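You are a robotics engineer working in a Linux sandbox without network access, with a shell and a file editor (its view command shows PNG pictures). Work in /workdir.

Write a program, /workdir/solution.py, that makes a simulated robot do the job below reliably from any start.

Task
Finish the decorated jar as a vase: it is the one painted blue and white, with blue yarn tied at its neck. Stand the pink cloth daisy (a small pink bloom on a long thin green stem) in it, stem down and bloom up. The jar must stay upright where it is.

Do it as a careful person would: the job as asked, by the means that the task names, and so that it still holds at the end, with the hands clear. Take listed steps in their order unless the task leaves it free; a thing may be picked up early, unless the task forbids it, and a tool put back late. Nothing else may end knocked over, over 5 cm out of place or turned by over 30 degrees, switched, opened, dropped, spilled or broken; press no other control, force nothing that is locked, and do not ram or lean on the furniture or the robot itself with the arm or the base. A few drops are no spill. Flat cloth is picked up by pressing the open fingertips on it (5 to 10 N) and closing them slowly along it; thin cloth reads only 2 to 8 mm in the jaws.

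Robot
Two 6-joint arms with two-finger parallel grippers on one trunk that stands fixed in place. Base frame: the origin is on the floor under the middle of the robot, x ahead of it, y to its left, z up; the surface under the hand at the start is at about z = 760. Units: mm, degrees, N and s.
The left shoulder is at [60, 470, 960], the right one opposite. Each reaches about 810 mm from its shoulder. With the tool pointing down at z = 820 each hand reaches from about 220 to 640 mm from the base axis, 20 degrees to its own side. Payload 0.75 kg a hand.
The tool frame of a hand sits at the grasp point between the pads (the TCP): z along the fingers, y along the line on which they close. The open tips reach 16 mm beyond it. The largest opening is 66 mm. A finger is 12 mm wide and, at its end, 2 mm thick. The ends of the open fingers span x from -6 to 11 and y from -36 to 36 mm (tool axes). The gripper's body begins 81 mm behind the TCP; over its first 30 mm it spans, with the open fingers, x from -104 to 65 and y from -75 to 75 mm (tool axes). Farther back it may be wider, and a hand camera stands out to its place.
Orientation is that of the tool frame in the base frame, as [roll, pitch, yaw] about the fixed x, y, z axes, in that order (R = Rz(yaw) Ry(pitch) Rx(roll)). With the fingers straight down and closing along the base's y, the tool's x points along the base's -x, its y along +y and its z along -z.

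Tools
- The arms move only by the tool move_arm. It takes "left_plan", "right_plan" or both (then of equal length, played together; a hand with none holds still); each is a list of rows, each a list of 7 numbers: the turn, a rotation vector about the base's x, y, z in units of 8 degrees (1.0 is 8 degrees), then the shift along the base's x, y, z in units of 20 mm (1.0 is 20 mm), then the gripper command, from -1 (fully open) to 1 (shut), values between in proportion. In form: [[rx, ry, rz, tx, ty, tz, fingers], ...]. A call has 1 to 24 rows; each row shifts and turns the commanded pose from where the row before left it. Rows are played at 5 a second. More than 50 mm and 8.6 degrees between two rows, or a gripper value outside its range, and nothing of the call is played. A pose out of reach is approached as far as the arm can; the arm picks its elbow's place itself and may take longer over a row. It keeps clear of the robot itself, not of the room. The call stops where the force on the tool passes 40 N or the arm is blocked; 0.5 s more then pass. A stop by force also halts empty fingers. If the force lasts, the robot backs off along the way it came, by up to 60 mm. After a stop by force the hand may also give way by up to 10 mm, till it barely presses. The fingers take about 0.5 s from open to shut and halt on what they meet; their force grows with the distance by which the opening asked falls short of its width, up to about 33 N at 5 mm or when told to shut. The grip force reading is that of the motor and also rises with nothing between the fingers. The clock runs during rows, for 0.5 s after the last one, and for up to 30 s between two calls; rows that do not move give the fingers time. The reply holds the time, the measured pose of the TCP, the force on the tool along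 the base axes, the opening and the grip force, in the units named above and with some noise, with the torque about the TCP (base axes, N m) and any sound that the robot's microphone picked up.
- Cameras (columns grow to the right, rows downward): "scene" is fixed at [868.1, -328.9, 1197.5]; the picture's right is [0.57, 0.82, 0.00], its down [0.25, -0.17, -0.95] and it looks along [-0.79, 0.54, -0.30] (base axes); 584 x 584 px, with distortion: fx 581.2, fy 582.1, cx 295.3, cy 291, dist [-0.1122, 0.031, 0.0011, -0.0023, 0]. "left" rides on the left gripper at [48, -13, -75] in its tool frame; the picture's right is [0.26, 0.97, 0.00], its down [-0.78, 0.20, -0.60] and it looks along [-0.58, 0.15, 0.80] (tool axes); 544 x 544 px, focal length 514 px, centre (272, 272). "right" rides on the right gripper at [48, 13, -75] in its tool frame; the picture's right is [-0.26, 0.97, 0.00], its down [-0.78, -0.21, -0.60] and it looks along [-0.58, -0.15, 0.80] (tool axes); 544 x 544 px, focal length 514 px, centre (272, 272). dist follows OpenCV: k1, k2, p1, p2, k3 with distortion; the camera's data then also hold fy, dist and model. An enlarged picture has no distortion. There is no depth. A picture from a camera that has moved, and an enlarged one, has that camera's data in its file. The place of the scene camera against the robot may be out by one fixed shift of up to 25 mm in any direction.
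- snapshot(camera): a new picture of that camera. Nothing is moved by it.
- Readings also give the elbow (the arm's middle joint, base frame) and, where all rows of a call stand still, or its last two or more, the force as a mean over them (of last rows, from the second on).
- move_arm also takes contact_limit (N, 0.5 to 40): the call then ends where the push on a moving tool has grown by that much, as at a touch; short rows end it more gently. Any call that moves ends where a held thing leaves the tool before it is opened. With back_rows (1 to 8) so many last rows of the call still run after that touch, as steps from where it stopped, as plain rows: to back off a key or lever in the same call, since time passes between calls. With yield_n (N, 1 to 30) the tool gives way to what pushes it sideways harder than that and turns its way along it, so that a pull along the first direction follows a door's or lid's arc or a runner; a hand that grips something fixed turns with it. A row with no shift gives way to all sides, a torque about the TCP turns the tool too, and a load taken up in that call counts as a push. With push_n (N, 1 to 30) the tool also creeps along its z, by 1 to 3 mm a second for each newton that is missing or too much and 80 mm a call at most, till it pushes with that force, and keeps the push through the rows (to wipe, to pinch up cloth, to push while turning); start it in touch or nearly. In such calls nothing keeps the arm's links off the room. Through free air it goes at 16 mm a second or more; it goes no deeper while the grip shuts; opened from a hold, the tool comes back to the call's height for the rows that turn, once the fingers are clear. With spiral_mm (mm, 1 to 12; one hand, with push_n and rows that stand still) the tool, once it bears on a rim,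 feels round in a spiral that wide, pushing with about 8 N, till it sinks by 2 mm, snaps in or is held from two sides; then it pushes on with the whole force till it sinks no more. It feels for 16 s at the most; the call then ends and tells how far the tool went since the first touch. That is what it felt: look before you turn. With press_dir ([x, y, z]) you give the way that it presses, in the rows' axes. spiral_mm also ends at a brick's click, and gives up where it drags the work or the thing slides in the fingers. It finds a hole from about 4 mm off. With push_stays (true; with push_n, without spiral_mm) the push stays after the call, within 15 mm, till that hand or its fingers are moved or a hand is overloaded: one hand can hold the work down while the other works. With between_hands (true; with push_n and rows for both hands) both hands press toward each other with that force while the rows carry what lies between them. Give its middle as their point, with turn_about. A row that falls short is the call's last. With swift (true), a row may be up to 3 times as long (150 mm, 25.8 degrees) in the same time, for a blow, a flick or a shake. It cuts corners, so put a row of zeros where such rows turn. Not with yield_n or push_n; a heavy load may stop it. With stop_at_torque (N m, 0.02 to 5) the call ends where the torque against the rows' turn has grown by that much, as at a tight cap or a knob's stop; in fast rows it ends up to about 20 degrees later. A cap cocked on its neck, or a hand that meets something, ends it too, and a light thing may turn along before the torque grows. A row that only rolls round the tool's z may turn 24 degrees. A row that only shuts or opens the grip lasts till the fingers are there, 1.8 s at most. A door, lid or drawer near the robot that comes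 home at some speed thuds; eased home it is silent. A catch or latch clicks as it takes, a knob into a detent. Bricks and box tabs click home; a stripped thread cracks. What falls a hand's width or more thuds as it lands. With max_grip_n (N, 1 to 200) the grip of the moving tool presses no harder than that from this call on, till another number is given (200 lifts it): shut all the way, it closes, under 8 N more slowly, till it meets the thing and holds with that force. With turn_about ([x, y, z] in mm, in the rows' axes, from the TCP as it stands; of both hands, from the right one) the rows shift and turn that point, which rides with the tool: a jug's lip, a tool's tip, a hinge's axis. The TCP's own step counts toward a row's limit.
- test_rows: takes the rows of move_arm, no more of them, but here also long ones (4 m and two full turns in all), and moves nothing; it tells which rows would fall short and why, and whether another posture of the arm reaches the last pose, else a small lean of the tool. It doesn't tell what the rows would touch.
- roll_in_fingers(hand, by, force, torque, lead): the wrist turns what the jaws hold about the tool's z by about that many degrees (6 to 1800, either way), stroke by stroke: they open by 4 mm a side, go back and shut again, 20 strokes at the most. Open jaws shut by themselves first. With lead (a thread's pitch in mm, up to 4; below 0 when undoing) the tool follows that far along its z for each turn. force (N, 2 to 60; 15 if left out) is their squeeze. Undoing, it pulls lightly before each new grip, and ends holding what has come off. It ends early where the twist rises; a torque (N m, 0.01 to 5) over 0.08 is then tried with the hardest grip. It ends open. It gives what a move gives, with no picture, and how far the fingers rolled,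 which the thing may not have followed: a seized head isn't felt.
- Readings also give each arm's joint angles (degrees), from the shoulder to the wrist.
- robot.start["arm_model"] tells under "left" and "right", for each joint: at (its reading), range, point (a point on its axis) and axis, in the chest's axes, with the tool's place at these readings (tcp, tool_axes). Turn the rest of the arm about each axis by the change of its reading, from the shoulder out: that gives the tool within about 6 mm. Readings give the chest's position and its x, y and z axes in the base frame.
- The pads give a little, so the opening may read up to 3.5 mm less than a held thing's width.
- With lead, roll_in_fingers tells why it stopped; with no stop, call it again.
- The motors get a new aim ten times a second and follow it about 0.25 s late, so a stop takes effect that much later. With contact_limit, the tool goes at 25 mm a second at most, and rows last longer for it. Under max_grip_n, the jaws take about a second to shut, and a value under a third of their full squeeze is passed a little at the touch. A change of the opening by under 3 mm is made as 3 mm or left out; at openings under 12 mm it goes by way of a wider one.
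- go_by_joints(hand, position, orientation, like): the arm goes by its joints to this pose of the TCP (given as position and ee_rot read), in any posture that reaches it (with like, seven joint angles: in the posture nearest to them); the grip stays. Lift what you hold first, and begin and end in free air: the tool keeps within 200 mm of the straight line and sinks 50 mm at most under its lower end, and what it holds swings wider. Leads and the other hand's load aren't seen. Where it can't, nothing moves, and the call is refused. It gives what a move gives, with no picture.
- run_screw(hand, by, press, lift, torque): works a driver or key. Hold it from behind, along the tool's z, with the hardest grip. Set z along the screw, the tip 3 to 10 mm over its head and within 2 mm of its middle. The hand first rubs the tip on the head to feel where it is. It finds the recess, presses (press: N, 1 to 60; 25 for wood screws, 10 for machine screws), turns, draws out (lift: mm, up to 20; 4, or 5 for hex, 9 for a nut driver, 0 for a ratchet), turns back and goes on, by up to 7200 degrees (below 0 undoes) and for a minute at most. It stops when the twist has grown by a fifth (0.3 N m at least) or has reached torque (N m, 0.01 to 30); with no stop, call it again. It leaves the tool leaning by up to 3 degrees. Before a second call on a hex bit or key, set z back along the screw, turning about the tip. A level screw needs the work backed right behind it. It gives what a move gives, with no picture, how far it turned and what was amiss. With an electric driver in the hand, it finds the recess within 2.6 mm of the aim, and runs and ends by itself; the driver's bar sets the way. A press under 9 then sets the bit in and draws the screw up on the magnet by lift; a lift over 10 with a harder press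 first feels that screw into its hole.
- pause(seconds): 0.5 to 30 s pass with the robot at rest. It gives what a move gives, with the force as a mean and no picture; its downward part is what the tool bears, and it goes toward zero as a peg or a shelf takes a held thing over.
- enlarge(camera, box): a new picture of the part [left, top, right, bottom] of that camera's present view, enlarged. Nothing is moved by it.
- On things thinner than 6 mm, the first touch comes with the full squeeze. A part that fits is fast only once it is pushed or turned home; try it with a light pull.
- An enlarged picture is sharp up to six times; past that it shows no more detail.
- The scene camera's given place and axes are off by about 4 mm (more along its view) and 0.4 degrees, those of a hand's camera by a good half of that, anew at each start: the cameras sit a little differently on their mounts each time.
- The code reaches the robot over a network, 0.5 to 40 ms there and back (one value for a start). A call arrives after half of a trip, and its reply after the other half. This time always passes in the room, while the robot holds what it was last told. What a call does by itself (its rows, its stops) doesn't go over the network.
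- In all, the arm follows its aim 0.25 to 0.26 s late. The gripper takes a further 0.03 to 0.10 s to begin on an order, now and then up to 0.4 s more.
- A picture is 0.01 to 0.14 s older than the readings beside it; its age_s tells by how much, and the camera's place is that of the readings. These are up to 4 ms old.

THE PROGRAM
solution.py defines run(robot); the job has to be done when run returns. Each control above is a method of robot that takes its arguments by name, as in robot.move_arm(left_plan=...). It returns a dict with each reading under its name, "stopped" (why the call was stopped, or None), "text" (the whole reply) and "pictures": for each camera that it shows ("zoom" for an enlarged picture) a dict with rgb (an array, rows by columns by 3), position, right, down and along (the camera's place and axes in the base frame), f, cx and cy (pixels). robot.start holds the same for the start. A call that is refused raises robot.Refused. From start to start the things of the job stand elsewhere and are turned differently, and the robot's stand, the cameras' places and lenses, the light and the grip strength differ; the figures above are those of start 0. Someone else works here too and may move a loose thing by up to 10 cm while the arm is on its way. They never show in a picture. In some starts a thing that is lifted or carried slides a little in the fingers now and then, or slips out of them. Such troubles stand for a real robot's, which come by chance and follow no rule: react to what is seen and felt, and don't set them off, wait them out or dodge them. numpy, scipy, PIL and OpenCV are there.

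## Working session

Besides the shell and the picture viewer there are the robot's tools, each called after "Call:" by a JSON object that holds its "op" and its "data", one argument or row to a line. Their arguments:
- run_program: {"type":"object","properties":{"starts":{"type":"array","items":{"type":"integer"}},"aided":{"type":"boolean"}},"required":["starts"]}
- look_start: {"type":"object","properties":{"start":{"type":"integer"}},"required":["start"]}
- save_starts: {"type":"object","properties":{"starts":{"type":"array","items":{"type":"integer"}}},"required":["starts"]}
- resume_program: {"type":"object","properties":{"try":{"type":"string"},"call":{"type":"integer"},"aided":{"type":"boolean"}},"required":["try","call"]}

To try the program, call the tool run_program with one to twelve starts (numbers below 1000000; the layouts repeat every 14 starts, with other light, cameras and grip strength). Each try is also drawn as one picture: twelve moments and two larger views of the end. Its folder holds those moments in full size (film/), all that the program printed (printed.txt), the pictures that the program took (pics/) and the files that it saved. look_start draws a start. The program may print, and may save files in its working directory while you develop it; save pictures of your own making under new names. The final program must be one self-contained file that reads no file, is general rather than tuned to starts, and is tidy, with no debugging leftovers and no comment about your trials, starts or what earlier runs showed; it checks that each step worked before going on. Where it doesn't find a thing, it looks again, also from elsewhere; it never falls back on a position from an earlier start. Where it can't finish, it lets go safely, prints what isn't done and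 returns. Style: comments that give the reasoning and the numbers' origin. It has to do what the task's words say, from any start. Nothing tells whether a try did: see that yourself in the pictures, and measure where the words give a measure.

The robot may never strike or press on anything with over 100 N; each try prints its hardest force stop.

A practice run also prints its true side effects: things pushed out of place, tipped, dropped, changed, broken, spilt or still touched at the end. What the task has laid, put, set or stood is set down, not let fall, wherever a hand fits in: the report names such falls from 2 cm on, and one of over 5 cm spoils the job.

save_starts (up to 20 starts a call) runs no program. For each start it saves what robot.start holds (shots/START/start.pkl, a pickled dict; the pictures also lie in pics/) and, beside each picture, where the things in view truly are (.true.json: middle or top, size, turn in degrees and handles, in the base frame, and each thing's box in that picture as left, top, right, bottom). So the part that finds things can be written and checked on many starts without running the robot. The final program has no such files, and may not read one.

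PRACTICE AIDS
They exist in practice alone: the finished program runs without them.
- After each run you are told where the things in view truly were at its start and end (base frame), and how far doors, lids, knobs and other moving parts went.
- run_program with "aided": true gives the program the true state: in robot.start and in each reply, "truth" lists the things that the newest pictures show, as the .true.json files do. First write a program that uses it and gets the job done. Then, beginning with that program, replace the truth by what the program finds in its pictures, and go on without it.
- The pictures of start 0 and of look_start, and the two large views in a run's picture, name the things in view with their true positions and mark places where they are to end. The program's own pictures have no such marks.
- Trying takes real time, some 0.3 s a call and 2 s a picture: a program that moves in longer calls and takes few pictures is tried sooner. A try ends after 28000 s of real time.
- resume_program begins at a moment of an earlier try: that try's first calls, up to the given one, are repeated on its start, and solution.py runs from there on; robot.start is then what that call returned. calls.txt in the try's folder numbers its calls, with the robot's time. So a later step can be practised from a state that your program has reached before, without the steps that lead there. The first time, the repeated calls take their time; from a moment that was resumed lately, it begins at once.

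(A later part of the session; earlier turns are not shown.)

```bash
cd /workdir && cat dev/tail.py && cat dev/mont.py && ls runs && cat runs/004_start0/say.txt && cat runs/004_start9/say.txt
```

```text
# ======== dev only ========
import pickle, io, time, traceback
np.set_printoptions(precision=1, suppress=True, linewidth=250)
_lines = []
class Log:
    def __init__(s, robot): s.r=robot; s.start=robot.start; s.Refused=robot.Refused; s.log=[('start',{},robot.start,'start')]; s.tag=''; s.clock=0
    def __getattr__(s, name):
        def f(**kw):
            out=getattr(s.r,name)(**kw)
            tag=[fr.name for fr in traceback.extract_stack() if fr.name in ('locate','pick_up','bring_over_jar','stand_in_jar','stands','lay_down','check_hold')]
            s.log.append((name,kw,out,tag[-1] if tag else '')); s.clock=out.get('clock',s.clock)
            if out.get('stopped'): say('STOPPED',out['stopped'])
            if 'sound' in out.get('text',''): say('SOUND',[l for l in out['text'].split('\n') if 'sound' in l])
            return out
        return f
_robot=None
def say(*words):
    b=io.StringIO(); print(f'[{len(_robot.log)-1} {_robot.clock:.0f}s]' if _robot else '',*words,file=b); _lines.append(b.getvalue().replace('\n',' ').replace('array','').replace('np.float32','').replace('np.float64',''))
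_run=run
def run(robot):
    global _robot
    _robot=Log(robot); t=time.process_time()
    try: _run(_robot)
    finally:
        pickle.dump(_robot.log,open('log.pkl','wb')); open('say.txt','w').write('\n'.join(_lines)+'\n'); print('cpu',round(time.process_time()-t))
import sys,pickle,cv2,numpy as np
def mont(ims,cols=5,size=390,out='tmp/a.png'):
    t=[]
    for label,im in ims:
        im=cv2.resize(np.ascontiguousarray(im[:,:,::-1]),(size,size),interpolation=cv2.INTER_AREA)
        cv2.putText(im,label,(4,16),0,0.5,(0,0,0),3); cv2.putText(im,label,(4,16),0,0.5,(0,255,255),1); t.append(im)
    while len(t)%cols: t.append(np.zeros_like(t[0]))
    cv2.imwrite(out,np.vstack([np.hstack(t[i:i+cols]) for i in range(0,len(t),cols)]))
def pics(run):
    log=pickle.load(open(f'runs/{run}/log.pkl','rb')); out=[]
    for i,(name,kw,r,tag) in enumerate(log):
        for c,p in r.get('pictures',{}).items(): out.append((i,tag,kw.get('camera',c),c=='zoom',p))
    return out
if __name__=='__main__':
    tags=sys.argv[2].split(',')
    mont([(f'{i} {t} {c}{" z" if z else ""}',p['rgb']) for i,t,c,z,p in pics(sys.argv[1]) if t in tags or tags==['all']],cols=int(sys.argv[3]) if len(sys.argv)>3 else 5,size=int(sys.argv[4]) if len(sys.argv)>4 else 390)
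002_start0
003_start0
003_start2
003_start9
004_start0
004_start9
[4 2s] look [('scene', 221, ([  0.1,   0. ,   0.1,  11.5,  -3.2, -11.7])), ('left', 113, ([ 2.2,  2.1, -1.4,  1.9,  2.2, -0.4])), ('right', 108, ([ 2.1,  0.5,  0.1, -3.2, -1.8, -2.6]))] jar [401.6 -68.7 760. ] 
[5 2s]    daisy? scene [449.3 222.8 781. ] 161 0.52 
[5 2s]    daisy? left [453.2 216.2 781. ] 43 0.49 
[5 2s] plan 9 left (-1, 0, 0) [ 35.8  33.1  81.4   0.   65.5 126.2] (340, ([[  72.5,   28.3,   70. ,  -90.1,   52.2,   96.6],        [  72.5,   37.2,   81.7, -105.4,   55. ,  122.1],        [  71.4,   41.2,   80.2,  -99.3,   50.5,  120.1],        [  82.7,   31.8,   98.3,  -97.6,   60.9,  128.8]])) 
[5 2s] aim right 45 [ 61.4 -38.4 115.   -7.1  79.1   1.4] 
[13 14s] look [('scene', 505, ([  0.2,   0. ,   0.1,  12.1,  -3.5, -12.1])), ('left', 84, ([ 1.6,  2.2, -1.6,  1. ,  1.2, -0.1])), ('right', 260, ([ 1.8,  0.2,  0.4, -2. , -0.4, -1.2]))] jar [402.2 -68.4 760. ] 
[13 14s]    lying [('scene', 165), ('left', 36), ('right', 113)] 
[13 14s]    bloom 0.62 moved [0.5 1.1 0.1] 
[19 18s] look [('scene', 531, ([  0.2,   0. ,   0.1,  11.9,  -3.4, -12.3])), ('left', 159, ([ 1.6,  2.1, -1.6,  0.7,  0.6, -0.4]))] jar [405.8 -69.4 760. ] 
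[19 18s]    lying [('scene', 161), ('left', 41)] 
[19 18s]    bloom 0.64 moved [-1.2 -1.5 -0.1] 
[25 22s] look [('scene', 531, ([  0.2,   0. ,   0.1,  11.8,  -3.3, -12.3])), ('left', 115, ([ 1.5,  2.1, -1.6,  0.4,  0.2, -0.5]))] jar [405.5 -69.4 760. ] 
[25 22s]    lying [('scene', 161), ('left', 38)] 
[25 22s]    bloom 0.55 moved [1.2 0.2 0. ] 
[29 26s] down [-0.3  0.3 -1.5] 
[30 29s] gap 1.7 
[32 31s] hold: gap 1.3 seen 24.0 pink 0.003 
[35 32s] look [('scene', 531, ([  0.2,   0. ,   0.1,  11.8,  -3.3, -12.3])), ('right', 309, ([ 1.8,  0.2,  0.5, -2.1, -0.5, -1.2]))] jar [403.4 -69.5 760. ] 
[38 41s] hold: gap 1.3 seen 22.0 pink 0.003 
[42 42s] look [('scene', 531, ([  0.2,   0. ,   0.1,  11.8,  -3.3, -12.3])), ('right', 309, ([ 1.8,  0.2,  0.5, -2.1, -0.5, -1.2]))] jar [403.4 -69.2 760. ] 
[42 42s]    traces [('scene', 141), ('right', 114)] of 154.0 
[42 42s]    held: spread 72 bloom 0.46 tip [  9.    3.2 212.4] moved [[13.6  3.4  2.7]  [ 8.7  4.2  2.9]] tilt 3.9 gap 1.3 
[45 45s] hold: gap 1.3 seen 22.0 pink 0.003 
[49 46s] look [('scene', 531, ([  0.2,   0. ,   0.1,  11.8,  -3.3, -12.3])), ('right', 309, ([ 1.8,  0.2,  0.5, -2.1, -0.5, -1.2]))] jar [404.1 -69.4 760. ] 
[49 46s]    traces [('scene', 148), ('right', 118)] of 154.0 
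[49 46s]    held: spread 73 bloom 0.48 tip [  1.9  -1.9 160.9] moved [[ 1.5 -1.7  1.2]  [ 2.1 -1.6  1.2]] tilt 0.2 gap 1.3 
[51 48s] hold: gap 1.3 seen 22.0 pink 0.002 
[56 49s] look [('scene', 531, ([  0.2,   0. ,   0.1,  11.8,  -3.3, -12.3])), ('right', 309, ([ 1.8,  0.2,  0.5, -2.1, -0.5, -1.2]))] jar [403.2 -69.5 760. ] 
[56 49s]    traces [('scene', 132), ('right', 101)] of 137.61738702066236 
[56 49s]    held: spread 74 bloom 0.52 tip [  2.   -0.9 112.5] moved [[-1.6 -1.1  1.8]  [ 1.1 -1.2  1.9]] tilt 0.8 gap 1.3 
[58 51s] hold: gap 1.3 seen 22.1 pink 0.002 
[63 52s] look [('scene', 531, ([  0.2,   0. ,   0.1,  11.8,  -3.3, -12.3])), ('right', 309, ([ 1.8,  0.2,  0.5, -2.1, -0.5, -1.2]))] jar [403.5 -69.2 760. ] 
[63 52s]    traces [('scene', 80), ('right', 50)] of 83.30782234241269 
[63 52s]    held: spread 73 bloom 0.6 tip [-2.2  0.9 57.1] moved [[ 0.9 -1.9  0.8]  [-0.9  0.2  0.8]] tilt 0.8 gap 1.3 
[66 55s] hold: gap 1.3 seen 21.6 pink 0.002 
[71 56s] look [('scene', 531, ([  0.2,   0. ,   0.1,  11.8,  -3.3, -12.3])), ('right', 309, ([ 1.8,  0.2,  0.5, -2.1, -0.5, -1.2]))] jar [403.8 -69.4 760. ] 
[71 56s]    traces [('scene', 42), ('right', 26)] of 44.42619181608052 
[71 56s]    held: spread 66 bloom 0.57 tip [-15.8  12.1  14.4] moved [[-0.6 -3.5 -5.8]  [ 0.3  7.3 -5.2]] tilt 9.3 gap 1.3 
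[75 60s] release at [-14.7   6.3  10.1] 
[83 69s] look [('scene', 531, ([  0.2,   0. ,   0.1,  11.8,  -3.3, -12.3])), ('right', 309, ([ 1.8,  0.2,  0.5, -2.1, -0.5, -1.2]))] jar [403.1 -69.3 760. ] 
[83 69s]    traces [('scene', 40), ('right', 47)] of 66.0 
[83 69s] stands? 0.92 off 29 tip [-23.2   6.    3.8] lean 21.055967257717796 
[4 2s] look [('scene', 202, ([  0.2,  -0.1,  -0.1,  -8.8,   6.3, -10.7])), ('left', 147, ([-1.8,  1.2,  1. , -0.7, -0.7,  1.3])), ('right', 123, ([-0.7,  0.3, -0. ,  1.7, -0. , -1.4]))] jar [462.1 -25.8 760. ] 
[5 2s]    daisy? scene [ 497.7 -715.7  781. ] -3 0.35 
[6 2s]    daisy? scene [ 744.4 -529.1  781. ] 8 0.25 
[7 2s]    daisy? scene [ 497.9 -620.2  781. ] 5 0.22 
[8 2s]    daisy? scene [368.2 -14.2 781. ] 153 0.8 
[9 2s]    daisy? left [360.  -15.8 781. ] 128 0.34 
[10 2s]    daisy? right [367.1 -11.5 781. ] 48 0.54 
[11 2s]    daisy? right [ 860.8 -563.3  781. ] 5 0.6 
[11 2s] plan 30 left (-1, 0, 10) [ 60.4  42.2  65.4 -10.4  70.8  -7.3] (270, ([[  35.8,   29.2,   68.5,   89.4,   53.9,  -95.9],        [  35.8,   38. ,   80.3,  103.9,   56.3, -121. ],        [  36.9,   41.9,   78.9,   97.7,   51.9, -119.1],        [  25.5,   32.8,   96.4,   95.9,   62.2, -127.7]])) 
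[11 2s] aim right 44 [ 74.1 -17.5 100.3 -17.7  79.   29.9] 
[19 13s] look [('scene', 468, ([ 0.2, -0. , -0.1, -9.4,  8.8, -9.5])), ('left', 231, ([-1.8,  1. ,  1.7, -1.5, -2.1, -0.2])), ('right', 247, ([-0.8,  0.4, -0.1,  2.1,  0.2, -0.9]))] jar [453.6 -24.6 760. ] 
[19 13s]    lying [('scene', 129), ('left', 35), ('right', 164)] 
[19 13s]    bloom 0.79 moved [-0.3 -0.2  0. ] 
[24 17s] look [('scene', 552, ([ 0.2, -0. , -0.1, -9.1,  9.4, -9.2])), ('left', 238, ([-1.9,  1. ,  1.7, -1.1, -1.2, -0.8]))] jar None 
[24 17s]    lying [('scene', 117), ('left', 39)] 
[24 17s]    bloom 0.85 moved [ 0.6  0.8 -0. ] 
[30 21s] look [('scene', 636, ([ 0.2, -0. , -0.1, -9. ,  9.8, -9. ])), ('left', 250, ([-1.9,  1.1,  1.8, -0.7, -0.8, -0.7]))] jar None 
[30 21s]    lying [('scene', 104), ('left', 38)] 
[30 21s]    bloom 0.75 moved [-0.2  0.5 -0. ] 
[31 23s] down [-0.3  0.5  0.6] 
[32 26s] gap 9.2 
[34 28s] hold: gap 9.2 seen 14.3 pink 0.012 
[37 29s] look [('scene', 636, ([ 0.2, -0. , -0.1, -9. ,  9.8, -9. ])), ('right', 353, ([-0.8,  0.4, -0.1,  2.3,  0.5, -0.7]))] jar [461.9 -22.6 760. ] 
[40 38s] hold: gap 8.5 seen 20.2 pink 0.011 
[45 39s] look [('scene', 636, ([ 0.2, -0. , -0.1, -9. ,  9.8, -9. ])), ('right', 353, ([-0.8,  0.4, -0.1,  2.3,  0.5, -0.7]))] jar [462.1 -26.3 760. ] 
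[45 39s]    traces [('scene', 129), ('right', 146)] of 154.0 
[45 39s]    held: spread 75 bloom 0.5 tip [ -3.4 -14.2 224.2] moved [[ 7.6  5.6 14.7]  [-2.7 -3.  15.6]] tilt 5.5 gap 8.5 
[50 44s] hold: gap 8.5 seen 20.4 pink 0.01 
[55 45s] look [('scene', 636, ([ 0.2, -0. , -0.1, -9. ,  9.8, -9. ])), ('right', 353, ([-0.8,  0.4, -0.1,  2.3,  0.5, -0.7]))] jar [461.  -26.1 760. ] 
[55 45s]    traces [('scene', 120), ('right', 145)] of 154.0 
[55 45s]    held: spread 77 bloom 0.51 tip [  0.7   1.4 152.6] moved [[ 1.9  1.  -2.3]  [ 0.7  0.7 -2.3]] tilt 0.8 gap 8.5 
[60 50s] hold: gap 8.5 seen 20.4 pink 0.01 
[65 51s] look [('scene', 636, ([ 0.2, -0. , -0.1, -9. ,  9.8, -9. ])), ('right', 353, ([-0.8,  0.4, -0.1,  2.3,  0.5, -0.7]))] jar [462.2 -26.1 760. ] 
[65 51s]    traces [('scene', 125), ('right', 150)] of 154.0 
[65 51s]    held: spread 78 bloom 0.48 tip [  0.3  -1.2 163.2] moved [[-1.3  1.3  0.4]  [ 0.3  0.1  0.4]] tilt 0.9 gap 8.5 
[70 57s] hold: gap 8.5 seen 21.1 pink 0.009 
[75 58s] look [('scene', 636, ([ 0.2, -0. , -0.1, -9. ,  9.8, -9. ])), ('right', 353, ([-0.8,  0.4, -0.1,  2.3,  0.5, -0.7]))] jar [460.6 -26.  760. ] 
[75 58s]    traces [('scene', 102), ('right', 122)] of 137.00820993795196 
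[75 58s]    held: spread 77 bloom 0.51 tip [  3.5  -0.3 109.7] moved [[ 2.2  0.8 -0.3]  [ 0.8 -0.2 -0.3]] tilt 0.6 gap 8.5 
[78 61s] hold: gap 8.5 seen 21.3 pink 0.009 
[83 62s] look [('scene', 636, ([ 0.2, -0. , -0.1, -9. ,  9.8, -9. ])), ('right', 353, ([-0.8,  0.4, -0.1,  2.3,  0.5, -0.7]))] jar [461.4 -24.9 760. ] 
[83 62s]    traces [('scene', 41), ('right', 74)] of 83.30617484869731 
[83 62s]    held: spread 78 bloom 0.63 tip [ 0.3 -1.6 54.4] moved [[ 0.5  0.2 -1.9]  [-0.5 -0.  -1.9]] tilt 0.3 gap 8.5 
[86 65s] hold: gap 8.5 seen 20.2 pink 0.012 
[91 66s] look [('scene', 636, ([ 0.2, -0. , -0.1, -9. ,  9.8, -9. ])), ('right', 353, ([-0.8,  0.4, -0.1,  2.3,  0.5, -0.7]))] jar [461.  -25.2 760. ] 
[91 66s]    traces [('scene', 11), ('right', 40)] of 44.213364241845056 
[91 66s]    held: spread 0 bloom 0.6 tip [ 3.  12.1 18.5] moved [[-1.2  2.5 -0.1]  [ 2.2 -4.3 -1. ]] tilt 6.5 gap 8.5 
[95 71s] release at [-0.4 16.1  9.9] 
[103 80s] look [('scene', 636, ([ 0.2, -0. , -0.1, -9. ,  9.8, -9. ])), ('right', 353, ([-0.8,  0.4, -0.1,  2.3,  0.5, -0.7]))] jar [460.2 -24.2 760. ] 
[103 80s]    traces [('scene', 53), ('right', 50)] of 66.0 
[103 80s] stands? 0.92 off 27 tip [13.7 22.9  8.7] lean 22.13929363346638 
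```

```bash
cd /workdir && sed -n 900,1046p dev/main.py
```

```text
        self.back_out()
        self.check_hold()

    def back_out(self):
        while self.way_out:
            self.hand.straight(*self.way_out.pop(0), step=12)

    def check_hold(self):
        """The hand's own camera sees the piece of the daisy next to the fingers."""
        hand = self.hand
        view = View(self.robot.snapshot(camera=hand.name)["pictures"][hand.name], Station(hand.name, hand.position))
        rod = self.pinched.placed(hand.position, hand.rotation)
        seen = trace(view, rod, GRIP_FROM_TOP, unit(rod.at(GRIP_FROM_TOP) - view.eye), 25, 6, (GRIP_FROM_TOP + 12, GRIP_FROM_TOP + 36))[0]
        say("hold: gap", hand.gap, "seen", round(seen, 1), "pink", view.pink.mean().round(3))
        if hand.gap < 0.8 and seen < 6 and view.pink.mean() < 0.03:
            self.hold = None
            raise Trouble("the daisy is not in the fingers")

    # ------------------------------------------------------------ standing it in the jar

    def measure(self, thorough):
        """Finds the held daisy with the cameras that stand by, and brings self.hold up to date. Returns the Rod."""
        hand = self.hand
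        guess = self.hold.placed(hand.position, hand.rotation)
        points = np.r_[guess.ends(), [self.jar + 90 * UP]]
        rim = np.clip((guess.at(0)[2] - TABLE_Z - JAR_HEIGHT), GRIP_FROM_TOP + 45, DAISY_LENGTH - 8) if not thorough else DAISY_LENGTH - 8
        seen, traces = [], []
        for last in (False, False, True):
            views = [v for v in self.look([self.free], points) if v.station.matches and all(distance(v.eye, s.eye) > 20 for s in seen)]
            seen += views
            traces += trace_in_air(views, guess, GRIP_FROM_TOP, 35 if thorough else 15, 18 if thorough else 9, (GRIP_FROM_TOP + 15, rim))
            if not thorough or (spread_of(traces) > 18 and self.jar_seen):
                break
            self.check_hold()
            if last or not self.watch_jar(hand.joints[None], [t[0].eye for t in traces] + [v.eye for v in views[1:]]):
                raise Trouble("the held stem was not seen from two sides")
        rod = fuse(guess, traces)
        fit, slid = slide_to_bloom(seen, rod, 40 if thorough else 20)
        rod = slid if fit > 0.15 else rod
        say("   held: spread", round(spread_of(traces)), "bloom", round(fit, 2), "tip", rod.tip - self.jar, "moved", rod.ends() - guess.ends(), "tilt", round(angle_between(rod.axis, UP), 1), "gap", hand.gap)
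        self.hold = rod.held_by(hand.position, hand.rotation)
        return rod

    def bring_over_jar(self):
        """Carries the daisy till its stem hangs plumb over the mouth. Returns the hand's heading, or None if out of reach."""
        hand, heading = self.hand, None
        self.look([self.free])
        for _ in range(8):
            usable = [h for _, h, _ in insertions(hand, self.hold, self.jar, self.scene.eye)]
            pose = upright_pose(self.hold, heading or 0, self.jar, JAR_HEIGHT + 25)
            if heading not in usable or distance(pose[0], hand.position) > 70:
                carry = plan_carry(hand, hand.joints, self.hold, self.jar, self.scene.eye)
                if carry is None:
                    return None
                _, heading, joints, path = carry
                busy = np.vstack([joints, path[::3]])
                if distance(self.watching, self.jar) > 40 or room(*self.free.balls(), None, hand.balls(busy)).min() < 20:
                    self.watch_jar(busy, [self.scene.eye])
                    self.watching = self.jar
                self.go(hand, joints[0])
            else:
                hand.settle(*pose, step=12)
            self.check_hold()
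            rod = self.measure(thorough=True)
            if distance(rod.tip, self.jar + (JAR_HEIGHT + 25) * UP) < 6 and angle_between(rod.axis, UP) < 4:
                return heading
        raise Trouble("the stem does not come to rest over the mouth")

    def stand_in_jar(self, heading):
        hand, jar = self.hand, self.jar
        self.way_out = [upright_pose(self.hold, heading, jar, JAR_HEIGHT + 40)]
        for height, lean in ((JAR_HEIGHT - 25, 0), (55, 0), (JAR_FLOOR + 14, LEAN)):
            hand.settle(*upright_pose(self.hold, heading, self.jar, height, lean), step=10, within=3)
            self.check_hold()
            rod = self.measure(thorough=False)
            if distance(self.jar, jar) > 12 or distance(rod.at_height(TABLE_Z + JAR_HEIGHT)[:2], self.jar[:2]) > MOUTH_RADIUS - 6:
                raise Trouble("the stem is not in the middle of the mouth")
        hand.settle(*upright_pose(self.hold, heading, self.jar, JAR_FLOOR + 2, LEAN), step=5)
        say("release at", self.hold.placed(hand.position, hand.rotation).tip - self.jar)
        self.hold = None
        back = hand.position - RETREAT * level(heading)
        self.way_out = [(back, hand.rotation), (back + 110 * UP, hand.rotation)]
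        hand.fingers(OPEN)
        self.back_out()

    def lay_down(self, for_other_hand):
        """Lays the daisy on a bare piece of cloth, if asked where the other hand can take it to the jar."""
        hand = self.hand
        steps = np.arange(-300, 301, 50.0)
        tops = self.jar + np.stack(np.meshgrid(steps, steps, 0), -1).reshape(-1, 3)
        between = (self.jar + 2 * np.mean([arm.shoulder for arm in self.arms], 0) + hand.position) / 4
        options = []
        for top, heading in itertools.product(tops, np.arange(0, 360, 30.0)):
            spot = Rod.lying(top, level(heading))
            line = spot.at(np.linspace(-30, DAISY_LENGTH + 10, 8)) * [1, 1, 0] + TABLE_Z * UP
            rotation = align(self.hold.axis, spot.axis)
            rotation = turn(spot.axis, angle_about(spot.axis, rotation[:, 2], -UP)) @ rotation
            position = spot.tip + 3 * UP - rotation @ self.hold.tip
            if distance(line, self.jar).min() > 110:
                joints = hand.solve_all([(position + (HOVER + 15) * UP, rotation), (position, rotation)])
                area = np.concatenate([line + k * level(heading + 90) for k in (-35, 0, 35)])
                if joints is not None and room(*hand.balls(joints), self.jar).min() > 12 and self.on_cloth(area).all():
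                    far = distance(top, self.free.shoulder) if for_other_hand else distance(top, hand.position)
                    options.append((far + 3 * np.abs(joints[0] - hand.joints).max() / 10, spot, position, rotation, joints[0]))
        for _, spot, position, rotation, high in sorted(options, key=lambda o: o[0])[:25]:
            plan = for_other_hand and plan_pick([self.free], spot, self.jar, self.scene.eye)
            if (not for_other_hand or (plan and plan[4])) and route(hand, hand.joints, high, self.jar, hold=self.hold) is not None:
                self.go(hand, high)
                self.way_out = [(position + (HOVER + 15) * UP, rotation)]
                hand.settle(position + 15 * UP, rotation, 10)
                hand.settle(position, rotation, 5)
                self.hold, self.daisy = None, spot
                hand.fingers(AJAR)
                return self.back_out()
        raise Trouble("there is no place to lay the daisy down")

    def work(self):
        """One go at whatever is left of the job. True when the daisy is seen standing in the jar."""
        self.back_out()
        if self.hold is not None:
            self.check_hold()
        elif self.locate():
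            return True
        else:
            self.pick_up()
        heading = self.bring_over_jar()
        if heading is None:
            self.lay_down(for_other_hand=True)
            return False
        self.stand_in_jar(heading)
        return self.stands()


def say(*words):
    print(*words)


def run(robot):
    job = Job(robot)
    for _ in range(8):
        try:
            if job.work():
                print("The daisy stands in the jar.")
                return
        except (Trouble, robot.Refused) as trouble:
            print("Looking again:", trouble)
    print("Not done: the daisy does not stand in the jar.")
```

View /workdir/runs/004_start9/film.png

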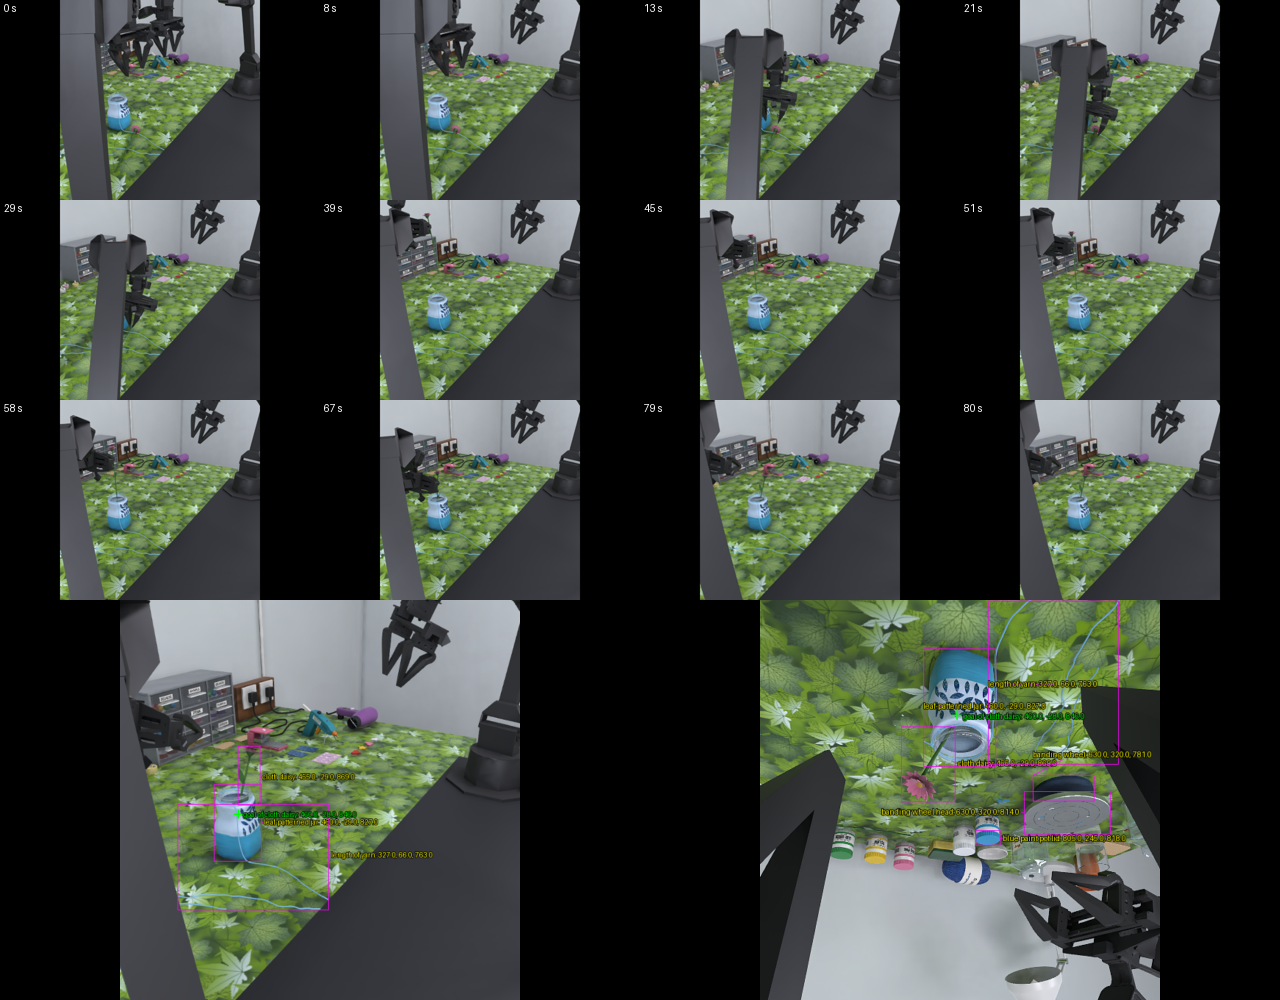

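Call:
{"op": "run_program", "data": {
  "starts": [1,2,3,4,5,6,7,8,10,11,12,13]
}}

```text
start 1: the program ran to its end; ended at 73 s after 87 calls; force stops 0; side effects: none; picture: runs/005_start1/film.png
truly, at the start (base frame, mm): cloth daisy middle [404.0, 233.0, 781.0], turned -93.0 degrees; leaf-patterned jar middle [536.0, -87.0, 827.0], turned 67.0 degrees; banding wheel head middle [630.0, 320.0, 814.0], turned to -0.0 degrees (shut 0.0, open 360.0)
truly, at the end (base frame, mm): cloth daisy middle [531.0, -88.0, 869.0], turned -91.0 degrees; leaf-patterned jar middle [536.0, -87.0, 827.0], turned 67.0 degrees; length of yarn middle [592.0, -238.0, 767.0]; banding wheel head middle [630.0, 320.0, 814.0], turned to -0.0 degrees (shut 0.0, open 360.0); banding wheel middle [630.0, 320.0, 781.0], turned -90.0 degrees
truly, parts that move: banding wheel head turns from 0 (shut) to 360 (open) degrees: -0 at the start, -0 to -0 on the way, -0 at the end
The daisy stands in the jar.
cpu 8

start 2: the program ran to its end; ended at 68 s after 80 calls; force stops 0; side effects: none; picture: runs/005_start2/film.png
truly, at the start (base frame, mm): cloth daisy middle [216.0, -702.0, 781.0], turned -162.0 degrees; leaf-patterned jar middle [34.0, -927.0, 827.0], turned 44.0 degrees
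truly, at the end (base frame, mm): cloth daisy middle [33.0, -921.0, 868.0], turned -177.0 degrees; leaf-patterned jar middle [34.0, -927.0, 827.0], turned 44.0 degrees; length of yarn middle [27.0, -1088.0, 767.0]; banding wheel head middle [420.0, -1030.0, 814.0], turned to -0.0 degrees (shut 0.0, open 360.0); banding wheel middle [420.0, -1030.0, 781.0], turned -180.0 degrees; blue paint pot lid middle [345.0, -1205.0, 818.0], turned -170.0 degrees
truly, parts that move: banding wheel head turns from 0 (shut) to 360 (open) degrees: -0 at the start, -0 to -0 on the way, -0 at the end
The daisy stands in the jar.
cpu 9

start 3: the program ran to its end; ended at 108 s after 134 calls; force stops 0; side effects: none; picture: runs/005_start3/film.png
truly, at the start (base frame, mm): cloth daisy middle [390.0, 196.0, 780.0], turned -137.0 degrees; leaf-patterned jar middle [545.0, 79.0, 827.0], turned 99.0 degrees; length of yarn middle [465.0, 102.0, 767.0]
truly, at the end (base frame, mm): cloth daisy middle [558.0, 61.0, 859.0], turned -53.0 degrees; leaf-patterned jar middle [545.0, 79.0, 827.0], turned 99.0 degrees; length of yarn middle [465.0, 102.0, 767.0]; banding wheel head middle [630.0, 520.0, 814.0], turned to -0.0 degrees (shut 0.0, open 360.0); blue paint pot lid middle [805.0, 445.0, 818.0], turned -80.0 degrees
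truly, parts that move: white tea light button slides from 0 (shut) to 2 (open) mm: -0 at the start, -0 to -0 on the way, -0 at the end; banding wheel head turns from 0 (shut) to 360 (open) degrees: -0 at the start, -0 to -0 on the way, -0 at the end
Looking again: the left arm was stopped: stopped in row 5 (left hand): the held thing left the tool; the commanded pose is now the measured one
Looking again: the daisy is no longer where it was seen
The daisy stands in the jar.
cpu 13

start 4: the program ran to its end; ended at 67 s after 86 calls; force stops 0; side effects: none; picture: runs/005_start4/film.png
truly, at the start (base frame, mm): cloth daisy middle [406.0, 242.0, 781.0], turned -35.0 degrees; leaf-patterned jar middle [411.0, -44.0, 827.0], turned 176.0 degrees; length of yarn middle [536.0, 58.0, 767.0]
truly, at the end (base frame, mm): cloth daisy middle [397.0, -47.0, 867.0], turned -93.0 degrees; leaf-patterned jar middle [411.0, -44.0, 827.0], turned 176.0 degrees; length of yarn middle [536.0, 58.0, 767.0]
truly, parts that move: banding wheel head turns from 0 (shut) to 360 (open) degrees: -0 at the start, -0 to -0 on the way, -0 at the end
The daisy stands in the jar.
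cpu 7

start 5: the program ran to its end; ended at 75 s after 90 calls; force stops 0; side effects: none; picture: runs/005_start5/film.png
truly, at the start (base frame, mm): cloth daisy middle [377.0, 164.0, 781.0], turned -150.0 degrees; leaf-patterned jar middle [488.0, -59.0, 827.0], turned -97.0 degrees; length of yarn middle [396.0, 74.0, 752.0]; banding wheel head middle [630.0, 320.0, 814.0], turned to -0.0 degrees (shut 0.0, open 360.0)
truly, at the end (base frame, mm): cloth daisy middle [475.0, -64.0, 867.0], turned -71.0 degrees; leaf-patterned jar middle [488.0, -59.0, 827.0], turned -97.0 degrees; length of yarn middle [396.0, 74.0, 752.0]
truly, parts that move: banding wheel head turns from 0 (shut) to 360 (open) degrees: -0 at the start, -0 to -0 on the way, -0 at the end
The daisy stands in the jar.
cpu 8

start 6: the program ran to its end; ended at 73 s after 88 calls; force stops 0; side effects: none; picture: runs/005_start6/film.png
truly, at the start (base frame, mm): cloth daisy middle [498.0, 105.0, 781.0], turned 75.0 degrees; leaf-patterned jar middle [458.0, -85.0, 827.0], turned 63.0 degrees
truly, at the end (base frame, mm): cloth daisy middle [455.0, -90.0, 869.0], turned -34.0 degrees; leaf-patterned jar middle [458.0, -85.0, 827.0], turned 63.0 degrees; length of yarn middle [488.0, -241.0, 708.0]
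truly, parts that move: banding wheel head turns from 0 (shut) to 360 (open) degrees: -0 at the start, -0 to -0 on the way, -0 at the end
The daisy stands in the jar.
cpu 8

start 7: the program ran to its end; ended at 74 s after 88 calls; force stops 0; side effects: none; picture: runs/005_start7/film.png
truly, at the start (base frame, mm): cloth daisy middle [419.0, 75.0, 781.0], turned 98.0 degrees; leaf-patterned jar middle [443.0, -114.0, 827.0], turned 1.0 degrees; length of yarn middle [327.0, -226.0, 767.0]
truly, at the end (base frame, mm): cloth daisy middle [444.0, -114.0, 868.0], turned -13.0 degrees; leaf-patterned jar middle [443.0, -114.0, 827.0], turned 1.0 degrees; length of yarn middle [327.0, -226.0, 767.0]
truly, parts that move: banding wheel head turns from 0 (shut) to 360 (open) degrees: -0 at the start, -0 to -0 on the way, -0 at the end
The daisy stands in the jar.
cpu 7

start 8: the program ran to its end; ended at 70 s after 86 calls; force stops 0; side effects: none; picture: runs/005_start8/film.png
truly, at the start (base frame, mm): cloth daisy middle [459.0, 78.0, 781.0], turned 7.0 degrees; leaf-patterned jar middle [489.0, -51.0, 827.0], turned 152.0 degrees
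truly, at the end (base frame, mm): cloth daisy middle [491.0, -46.0, 869.0], turned 4.0 degrees; leaf-patterned jar middle [491.0, -50.0, 827.0], turned 151.0 degrees; length of yarn middle [595.0, -158.0, 767.0]
truly, parts that move: banding wheel head turns from 0 (shut) to 360 (open) degrees: -0 at the start, -0 to -0 on the way, -0 at the end
The daisy stands in the jar.
cpu 7

start 10: the program ran to its end; ended at 77 s after 93 calls; force stops 0; side effects: none; picture: runs/005_start10/film.png
truly, at the start (base frame, mm): cloth daisy middle [370.0, 247.0, 781.0], turned -93.0 degrees; leaf-patterned jar middle [472.0, -84.0, 827.0], turned -82.0 degrees; length of yarn middle [358.0, 28.0, 710.0]
truly, at the end (base frame, mm): cloth daisy middle [474.0, -84.0, 869.0], turned -88.0 degrees; leaf-patterned jar middle [472.0, -84.0, 827.0], turned -82.0 degrees; length of yarn middle [358.0, 28.0, 710.0]; banding wheel head middle [680.0, 320.0, 814.0], turned to -0.0 degrees (shut 0.0, open 360.0)
truly, parts that move: banding wheel head turns from 0 (shut) to 360 (open) degrees: -0 at the start, -0 to -0 on the way, -0 at the end
The daisy stands in the jar.
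cpu 10

start 11: the program ran to its end; ended at 72 s after 87 calls; force stops 0; side effects: none; picture: runs/005_start11/film.png
truly, at the start (base frame, mm): cloth daisy middle [443.0, 162.0, 781.0], turned -106.0 degrees; leaf-patterned jar middle [503.0, -88.0, 827.0], turned -121.0 degrees; length of yarn middle [468.0, 69.0, 762.0]
truly, at the end (base frame, mm): cloth daisy middle [499.0, -88.0, 868.0], turned -84.0 degrees; leaf-patterned jar middle [503.0, -88.0, 827.0], turned -121.0 degrees; length of yarn middle [468.0, 69.0, 762.0]; banding wheel head middle [680.0, 270.0, 814.0], turned to -0.0 degrees (shut 0.0, open 360.0); banding wheel middle [680.0, 270.0, 781.0], turned -90.0 degrees
truly, parts that move: banding wheel head turns from 0 (shut) to 360 (open) degrees: -0 at the start, -0 to -0 on the way, -0 at the end
The daisy stands in the jar.
cpu 8

start 12: the program ran to its end; ended at 302 s after 308 calls; force stops 0; side effects: none; picture: runs/005_start12/film.png
truly, at the start (base frame, mm): cloth daisy middle [361.0, 141.0, 775.0], turned -168.0 degrees; leaf-patterned jar middle [468.0, -86.0, 827.0], turned -109.0 degrees; length of yarn middle [401.0, 55.0, 732.0]
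truly, at the end (base frame, mm): cloth daisy middle [361.0, 141.0, 775.0], turned -168.0 degrees; leaf-patterned jar middle [468.0, -86.0, 827.0], turned -109.0 degrees; length of yarn middle [401.0, 55.0, 732.0]
truly, parts that move: banding wheel head turns from 0 (shut) to 360 (open) degrees: -0 at the start, -0 to -0 on the way, -0 at the end
Looking again: the daisy is not in the fingers
Looking again: the daisy is not in the fingers
Looking again: the daisy is not in the fingers
Looking again: the daisy is not in the fingers
Looking again: the daisy is not in the fingers
Looking again: the daisy is not in the fingers
Looking again: the daisy is not in the fingers
Looking again: the daisy is not in the fingers
Not done: the daisy does not stand in the jar.
cpu 28

start 13: the program ran to its end; ended at 76 s after 86 calls; force stops 0; side effects: none; picture: runs/005_start13/film.png
truly, at the start (base frame, mm): cloth daisy middle [427.0, -12.0, 781.0], turned 146.0 degrees; leaf-patterned jar middle [479.0, -318.0, 827.0], turned 106.0 degrees; length of yarn middle [618.0, -401.0, 767.0]; banding wheel head middle [630.0, 120.0, 814.0], turned to -0.0 degrees (shut 0.0, open 360.0)
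truly, at the end (base frame, mm): cloth daisy middle [472.0, -319.0, 868.0], turned 67.0 degrees; leaf-patterned jar middle [479.0, -319.0, 827.0], turned 112.0 degrees; length of yarn middle [617.0, -402.0, 767.0]; spare foam leaf middle [666.0, -718.0, 761.0], turned 60.0 degrees; spare foam leaf middle [698.0, -715.0, 761.0], turned 5.0 degrees
truly, parts that move: banding wheel head turns from 0 (shut) to 360 (open) degrees: -0 at the start, -0 to -0 on the way, -0 at the end
The daisy stands in the jar.
cpu 8
```

```bash
cd /workdir && cut -c1-230 runs/005_start3/say.txt | sed 's/look \[.*\] jar/look jar/' ; echo; cut -c1-400 runs/005_start12/say.txt | sed 's/look \[.*\] jar/look jar/' | head -24
```

```text
[4 2s] look jar [547.2  76.7 760. ] 
[5 2s]    daisy? scene [317.6 121.8 781. ] 102 0.44 
[5 2s] plan 9 left (-1, 0, 0) [ 49.5  24.2  96.8  -0.   59.  -84.4] (280, ([[  22.9,   27.9,   70.6,   89.6,   56.8,  -97. ],        [  22.9,   37. ,   82.2,  102.6,   59. , -121.3],        [  24. ,   40.8,   81. ,   96.7,   54.4,
[5 2s] aim right 43 [ 75.   24.7  47.2 -21.8  94.6  40.8] 
[14 15s] look jar [544.7  78.7 760. ] 
[14 15s]    lying [('scene', 107), ('left', 36), ('right', 0)] 
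[14 15s]    bloom 0.51 moved [-1.1 -0.1  0.1] 
[22 21s] look jar [544.7  79.7 760. ] 
[22 21s]    lying [('scene', 107), ('left', 40)] 
[22 21s]    bloom 0.54 moved [-1.2  1.5 -0. ] 
[28 25s] look jar [544.4  79.8 760. ] 
[28 25s]    lying [('scene', 81), ('left', 38)] 
[28 25s]    bloom 0.52 moved [ 0.  0. -0.] 
[29 27s] down [-0.6 -0.1  0. ] 
[30 30s] STOPPED stopped in row 5 (left hand): the held thing left the tool; the commanded pose is now the measured one 
[35 33s] look jar [544.3  77.8 760. ] 
[36 33s]    daisy? scene [251.8 197.9 781. ] 123 0.37 
[36 33s]    daisy? left [290.1  54.8 781. ] 56 0.23 
[36 33s] plan 9 left (-1, 0, 0) [ 49.5   8.1 122.2  -0.1  49.8 -86.1] (280, ([[  22.9,   27.3,   71.7,   89.9,   56.8,  -97.5],        [  22.9,   36.5,   83.2,  102.9,   59.1, -121.8],        [  24. ,   40.3,   82. ,   97.1,   54.
[37 36s] aim right 42 [ 75.4  24.8  47.  -21.9  94.8  41.1] 
[44 39s] look jar [544.7  78.3 760. ] 
[44 39s]    lying [('scene', -7), ('left', -2), ('right', 0)] 
[44 39s]    bloom 0.0 moved [-10.1  13.7   0. ] 
[48 42s] look jar [543.7  77.9 760. ] 
[49 42s]    daisy? scene [347.3  93.7 781. ] 102 0.65 
[49 42s] plan 9 left (-1, 0, 0) [ 48.9  28.8  88.9  -0.   62.3 -76.6] (280, ([[  22.9,   27.2,   71.9,   89.9,   56.7,  -97.6],        [  22.9,   36.3,   83.4,  103. ,   59.1, -121.9],        [  24. ,   40.2,   82.2,   97.2,   54.
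[49 42s] aim right 42 [ 75.5  24.8  47.  -21.9  94.8  41.2] 
[57 46s] look jar [544.5  78.3 760. ] 
[57 46s]    lying [('scene', 110), ('left', 35), ('right', 44)] 
[57 46s]    bloom 0.69 moved [-0.3 -0.3  0. ] 
[63 51s] look jar [544.3  78.9 760. ] 
[63 51s]    lying [('scene', 105), ('left', 33)] 
[63 51s]    bloom 0.7 moved [-0.   0.9 -0.1] 
[71 57s] look jar [544.3  78.8 760. ] 
[71 57s]    lying [('scene', 85), ('left', 37)] 
[71 57s]    bloom 0.69 moved [ 0.   0.9 -0.1] 
[73 59s] down [ 0.4  0.2 -0.5] 
[74 63s] gap 7.5 
[76 65s] hold: gap 6.5 seen 20.0 pink 0.012 
[79 66s] look jar [544.8  76.6 760. ] 
[82 72s] hold: gap 6.5 seen 22.6 pink 0.011 
[85 73s] look jar [543.9  78.4 760. ] 
[85 73s]    traces [('scene', 38), ('right', 127)] of 154.0 
[85 73s]    held: spread 81 bloom 0.4 tip [ 22.3  -7.  218.3] moved [[ 2.1 11.9  6.3]  [15.4  3.8  7. ]] tilt 4.6 gap 6.5 
[89 77s] hold: gap 6.5 seen 22.4 pink 0.009 
[94 78s] look jar [543.6  78.7 760. ] 
[94 78s]    traces [('scene', 83), ('right', 154)] of 154.0 
[94 78s]    held: spread 82 bloom 0.58 tip [  1.9   0.9 157. ] moved [[ 3.9  1.2 -1.5]  [ 1.7  0.1 -1.5]] tilt 0.8 gap 6.5 
[97 81s] hold: gap 6.5 seen 22.5 pink 0.008 
[102 82s] look jar [543.3  78.7 760. ] 
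[102 82s]    traces [('scene', 87), ('right', 131)] of 135.25389325580227 
[102 82s]    held: spread 81 bloom 0.58 tip [ -1.    1.2 107.7] moved [[-1.  -1.5 -0.5]  [-1.6  0.6 -0.5]] tilt 0.6 gap 6.5 
[105 86s] hold: gap 6.5 seen 22.5 pink 0.006 
[110 86s] look jar [544.2  79.  760. ] 
[110 86s]    traces [('scene', 47), ('right', 68)] of 80.5495061340946 
[110 86s]    held: spread 81 bloom 0.56 tip [-2.5 -0.2 54. ] moved [[0.6 1.1 0.5]  [1.5 0.7 0.5]] tilt 0.2 gap 6.5 
[113 89s] hold: gap 6.5 seen 22.7 pink 0.008 
[118 90s] look jar [544.3  78.5 760. ] 
[118 90s]    traces [('scene', 35), ('right', 33)] of 43.13757694512344 
[118 90s]    held: spread 71 bloom 0.59 tip [-3.  18.6 18.7] moved [[-1.5 -3.2 -0.4]  [ 1.2  2.2  0.4]] tilt 9.5 gap 6.5 
[120 93s] release at [-3.3 17.   9.4] 
[128 102s] look jar [543.7  78.5 760. ] 
[128 102s]    traces [('scene', 7), ('right', 63)] of 66.0 
[128 102s] aim right 51 [ 26.4  15.1  69.1  17.4  80.3 -64. ] 
[134 108s] look jar [545.1  76.9 760. ] 
[134 108s]    traces [('right', 47)] of 66.0 
[134 108s] stands? 0.91 off 26 tip [-22.4  34.2  10.6] lean 28.21961608295906 

[4 2s] look jar [467.9 -83.3 760. ] 
[5 2s]    daisy? scene [267.5 135.7 781. ] 128 0.55 
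[6 2s]    daisy? left [603.8 534.5 781. ] 24 0.14 
[6 2s] plan 18 left (-1, 0, 0) [  53.5   19.8  104.3   -0.    55.9 -118.6] (280, ([[  43.3,   32.8,   62.4,   88.6,   36.5,  -92.1],        [  43.3,   40.9,   74.9,  114.3,   40.8, -124.6],        [  44.1,   45.2,   72.4,  106.2,   36.5, -119.2],        [  35.5,   31.6,   98.8,  112.2,   47.5, -133.7]])) 
[6 2s] aim right 44 [ 85.9   6.3  74.2 -25.4  96.9  67.4] 
[15 16s] look jar [468.6 -83.3 760. ] 
[15 16s]    lying [('scene', 136), ('left', 32), ('right', 44)] 
[15 16s]    bloom 0.57 moved [-4.9  0.2  0.4] 
[20 20s] look jar [469.2 -83.4 760. ] 
[20 20s]    lying [('scene', 144), ('left', 32)] 
[20 20s]    bloom 0.37 moved [-6.5 -4.1  0.6] 
[26 24s] look jar [469.7 -83.3 760. ] 
[26 24s]    lying [('scene', 136), ('left', 38)] 
[26 24s]    bloom 0.32 moved [ 2.6  1.5 -0.2] 
[28 27s] down [-0.4  0.2 -0.7] 
[29 30s] gap 0.0 
[31 32s] hold: gap 0.0 seen 10.8 pink 0.0 
[34 33s] look jar [469.5 -83.4 760. ] 
[37 40s] hold: gap 0.0 seen 0.0 pink 0.0 
[41 41s] look jar [469.3 -83.2 760. ] 
[42 41s]    daisy? scene [268.2 135.5 781. ] 113 0.55 
[42 41s] plan 19 left (-1, 0, 0) [  53.4   19.9  104.1   -0.    56.  -118.8] (280, ([[  43.2,   33.1,   62. ,   88.4,   36.7,  -91.8],        [  43.2,   41.1,   74.6,  114. ,   40.8, -124.3],        [  43.9,   45.4,   72.1,  105.9,   36.6, -118.9],        [  35.4,   31.7,   98.5,  112. ,   47.5, -133.5]])) 
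[43 43s] aim right 42 [ 85.7   6.3  74.2 -25.4  96.8  67.2] 
[52 52s] look jar [469.6 -83.2 760. ] 
```

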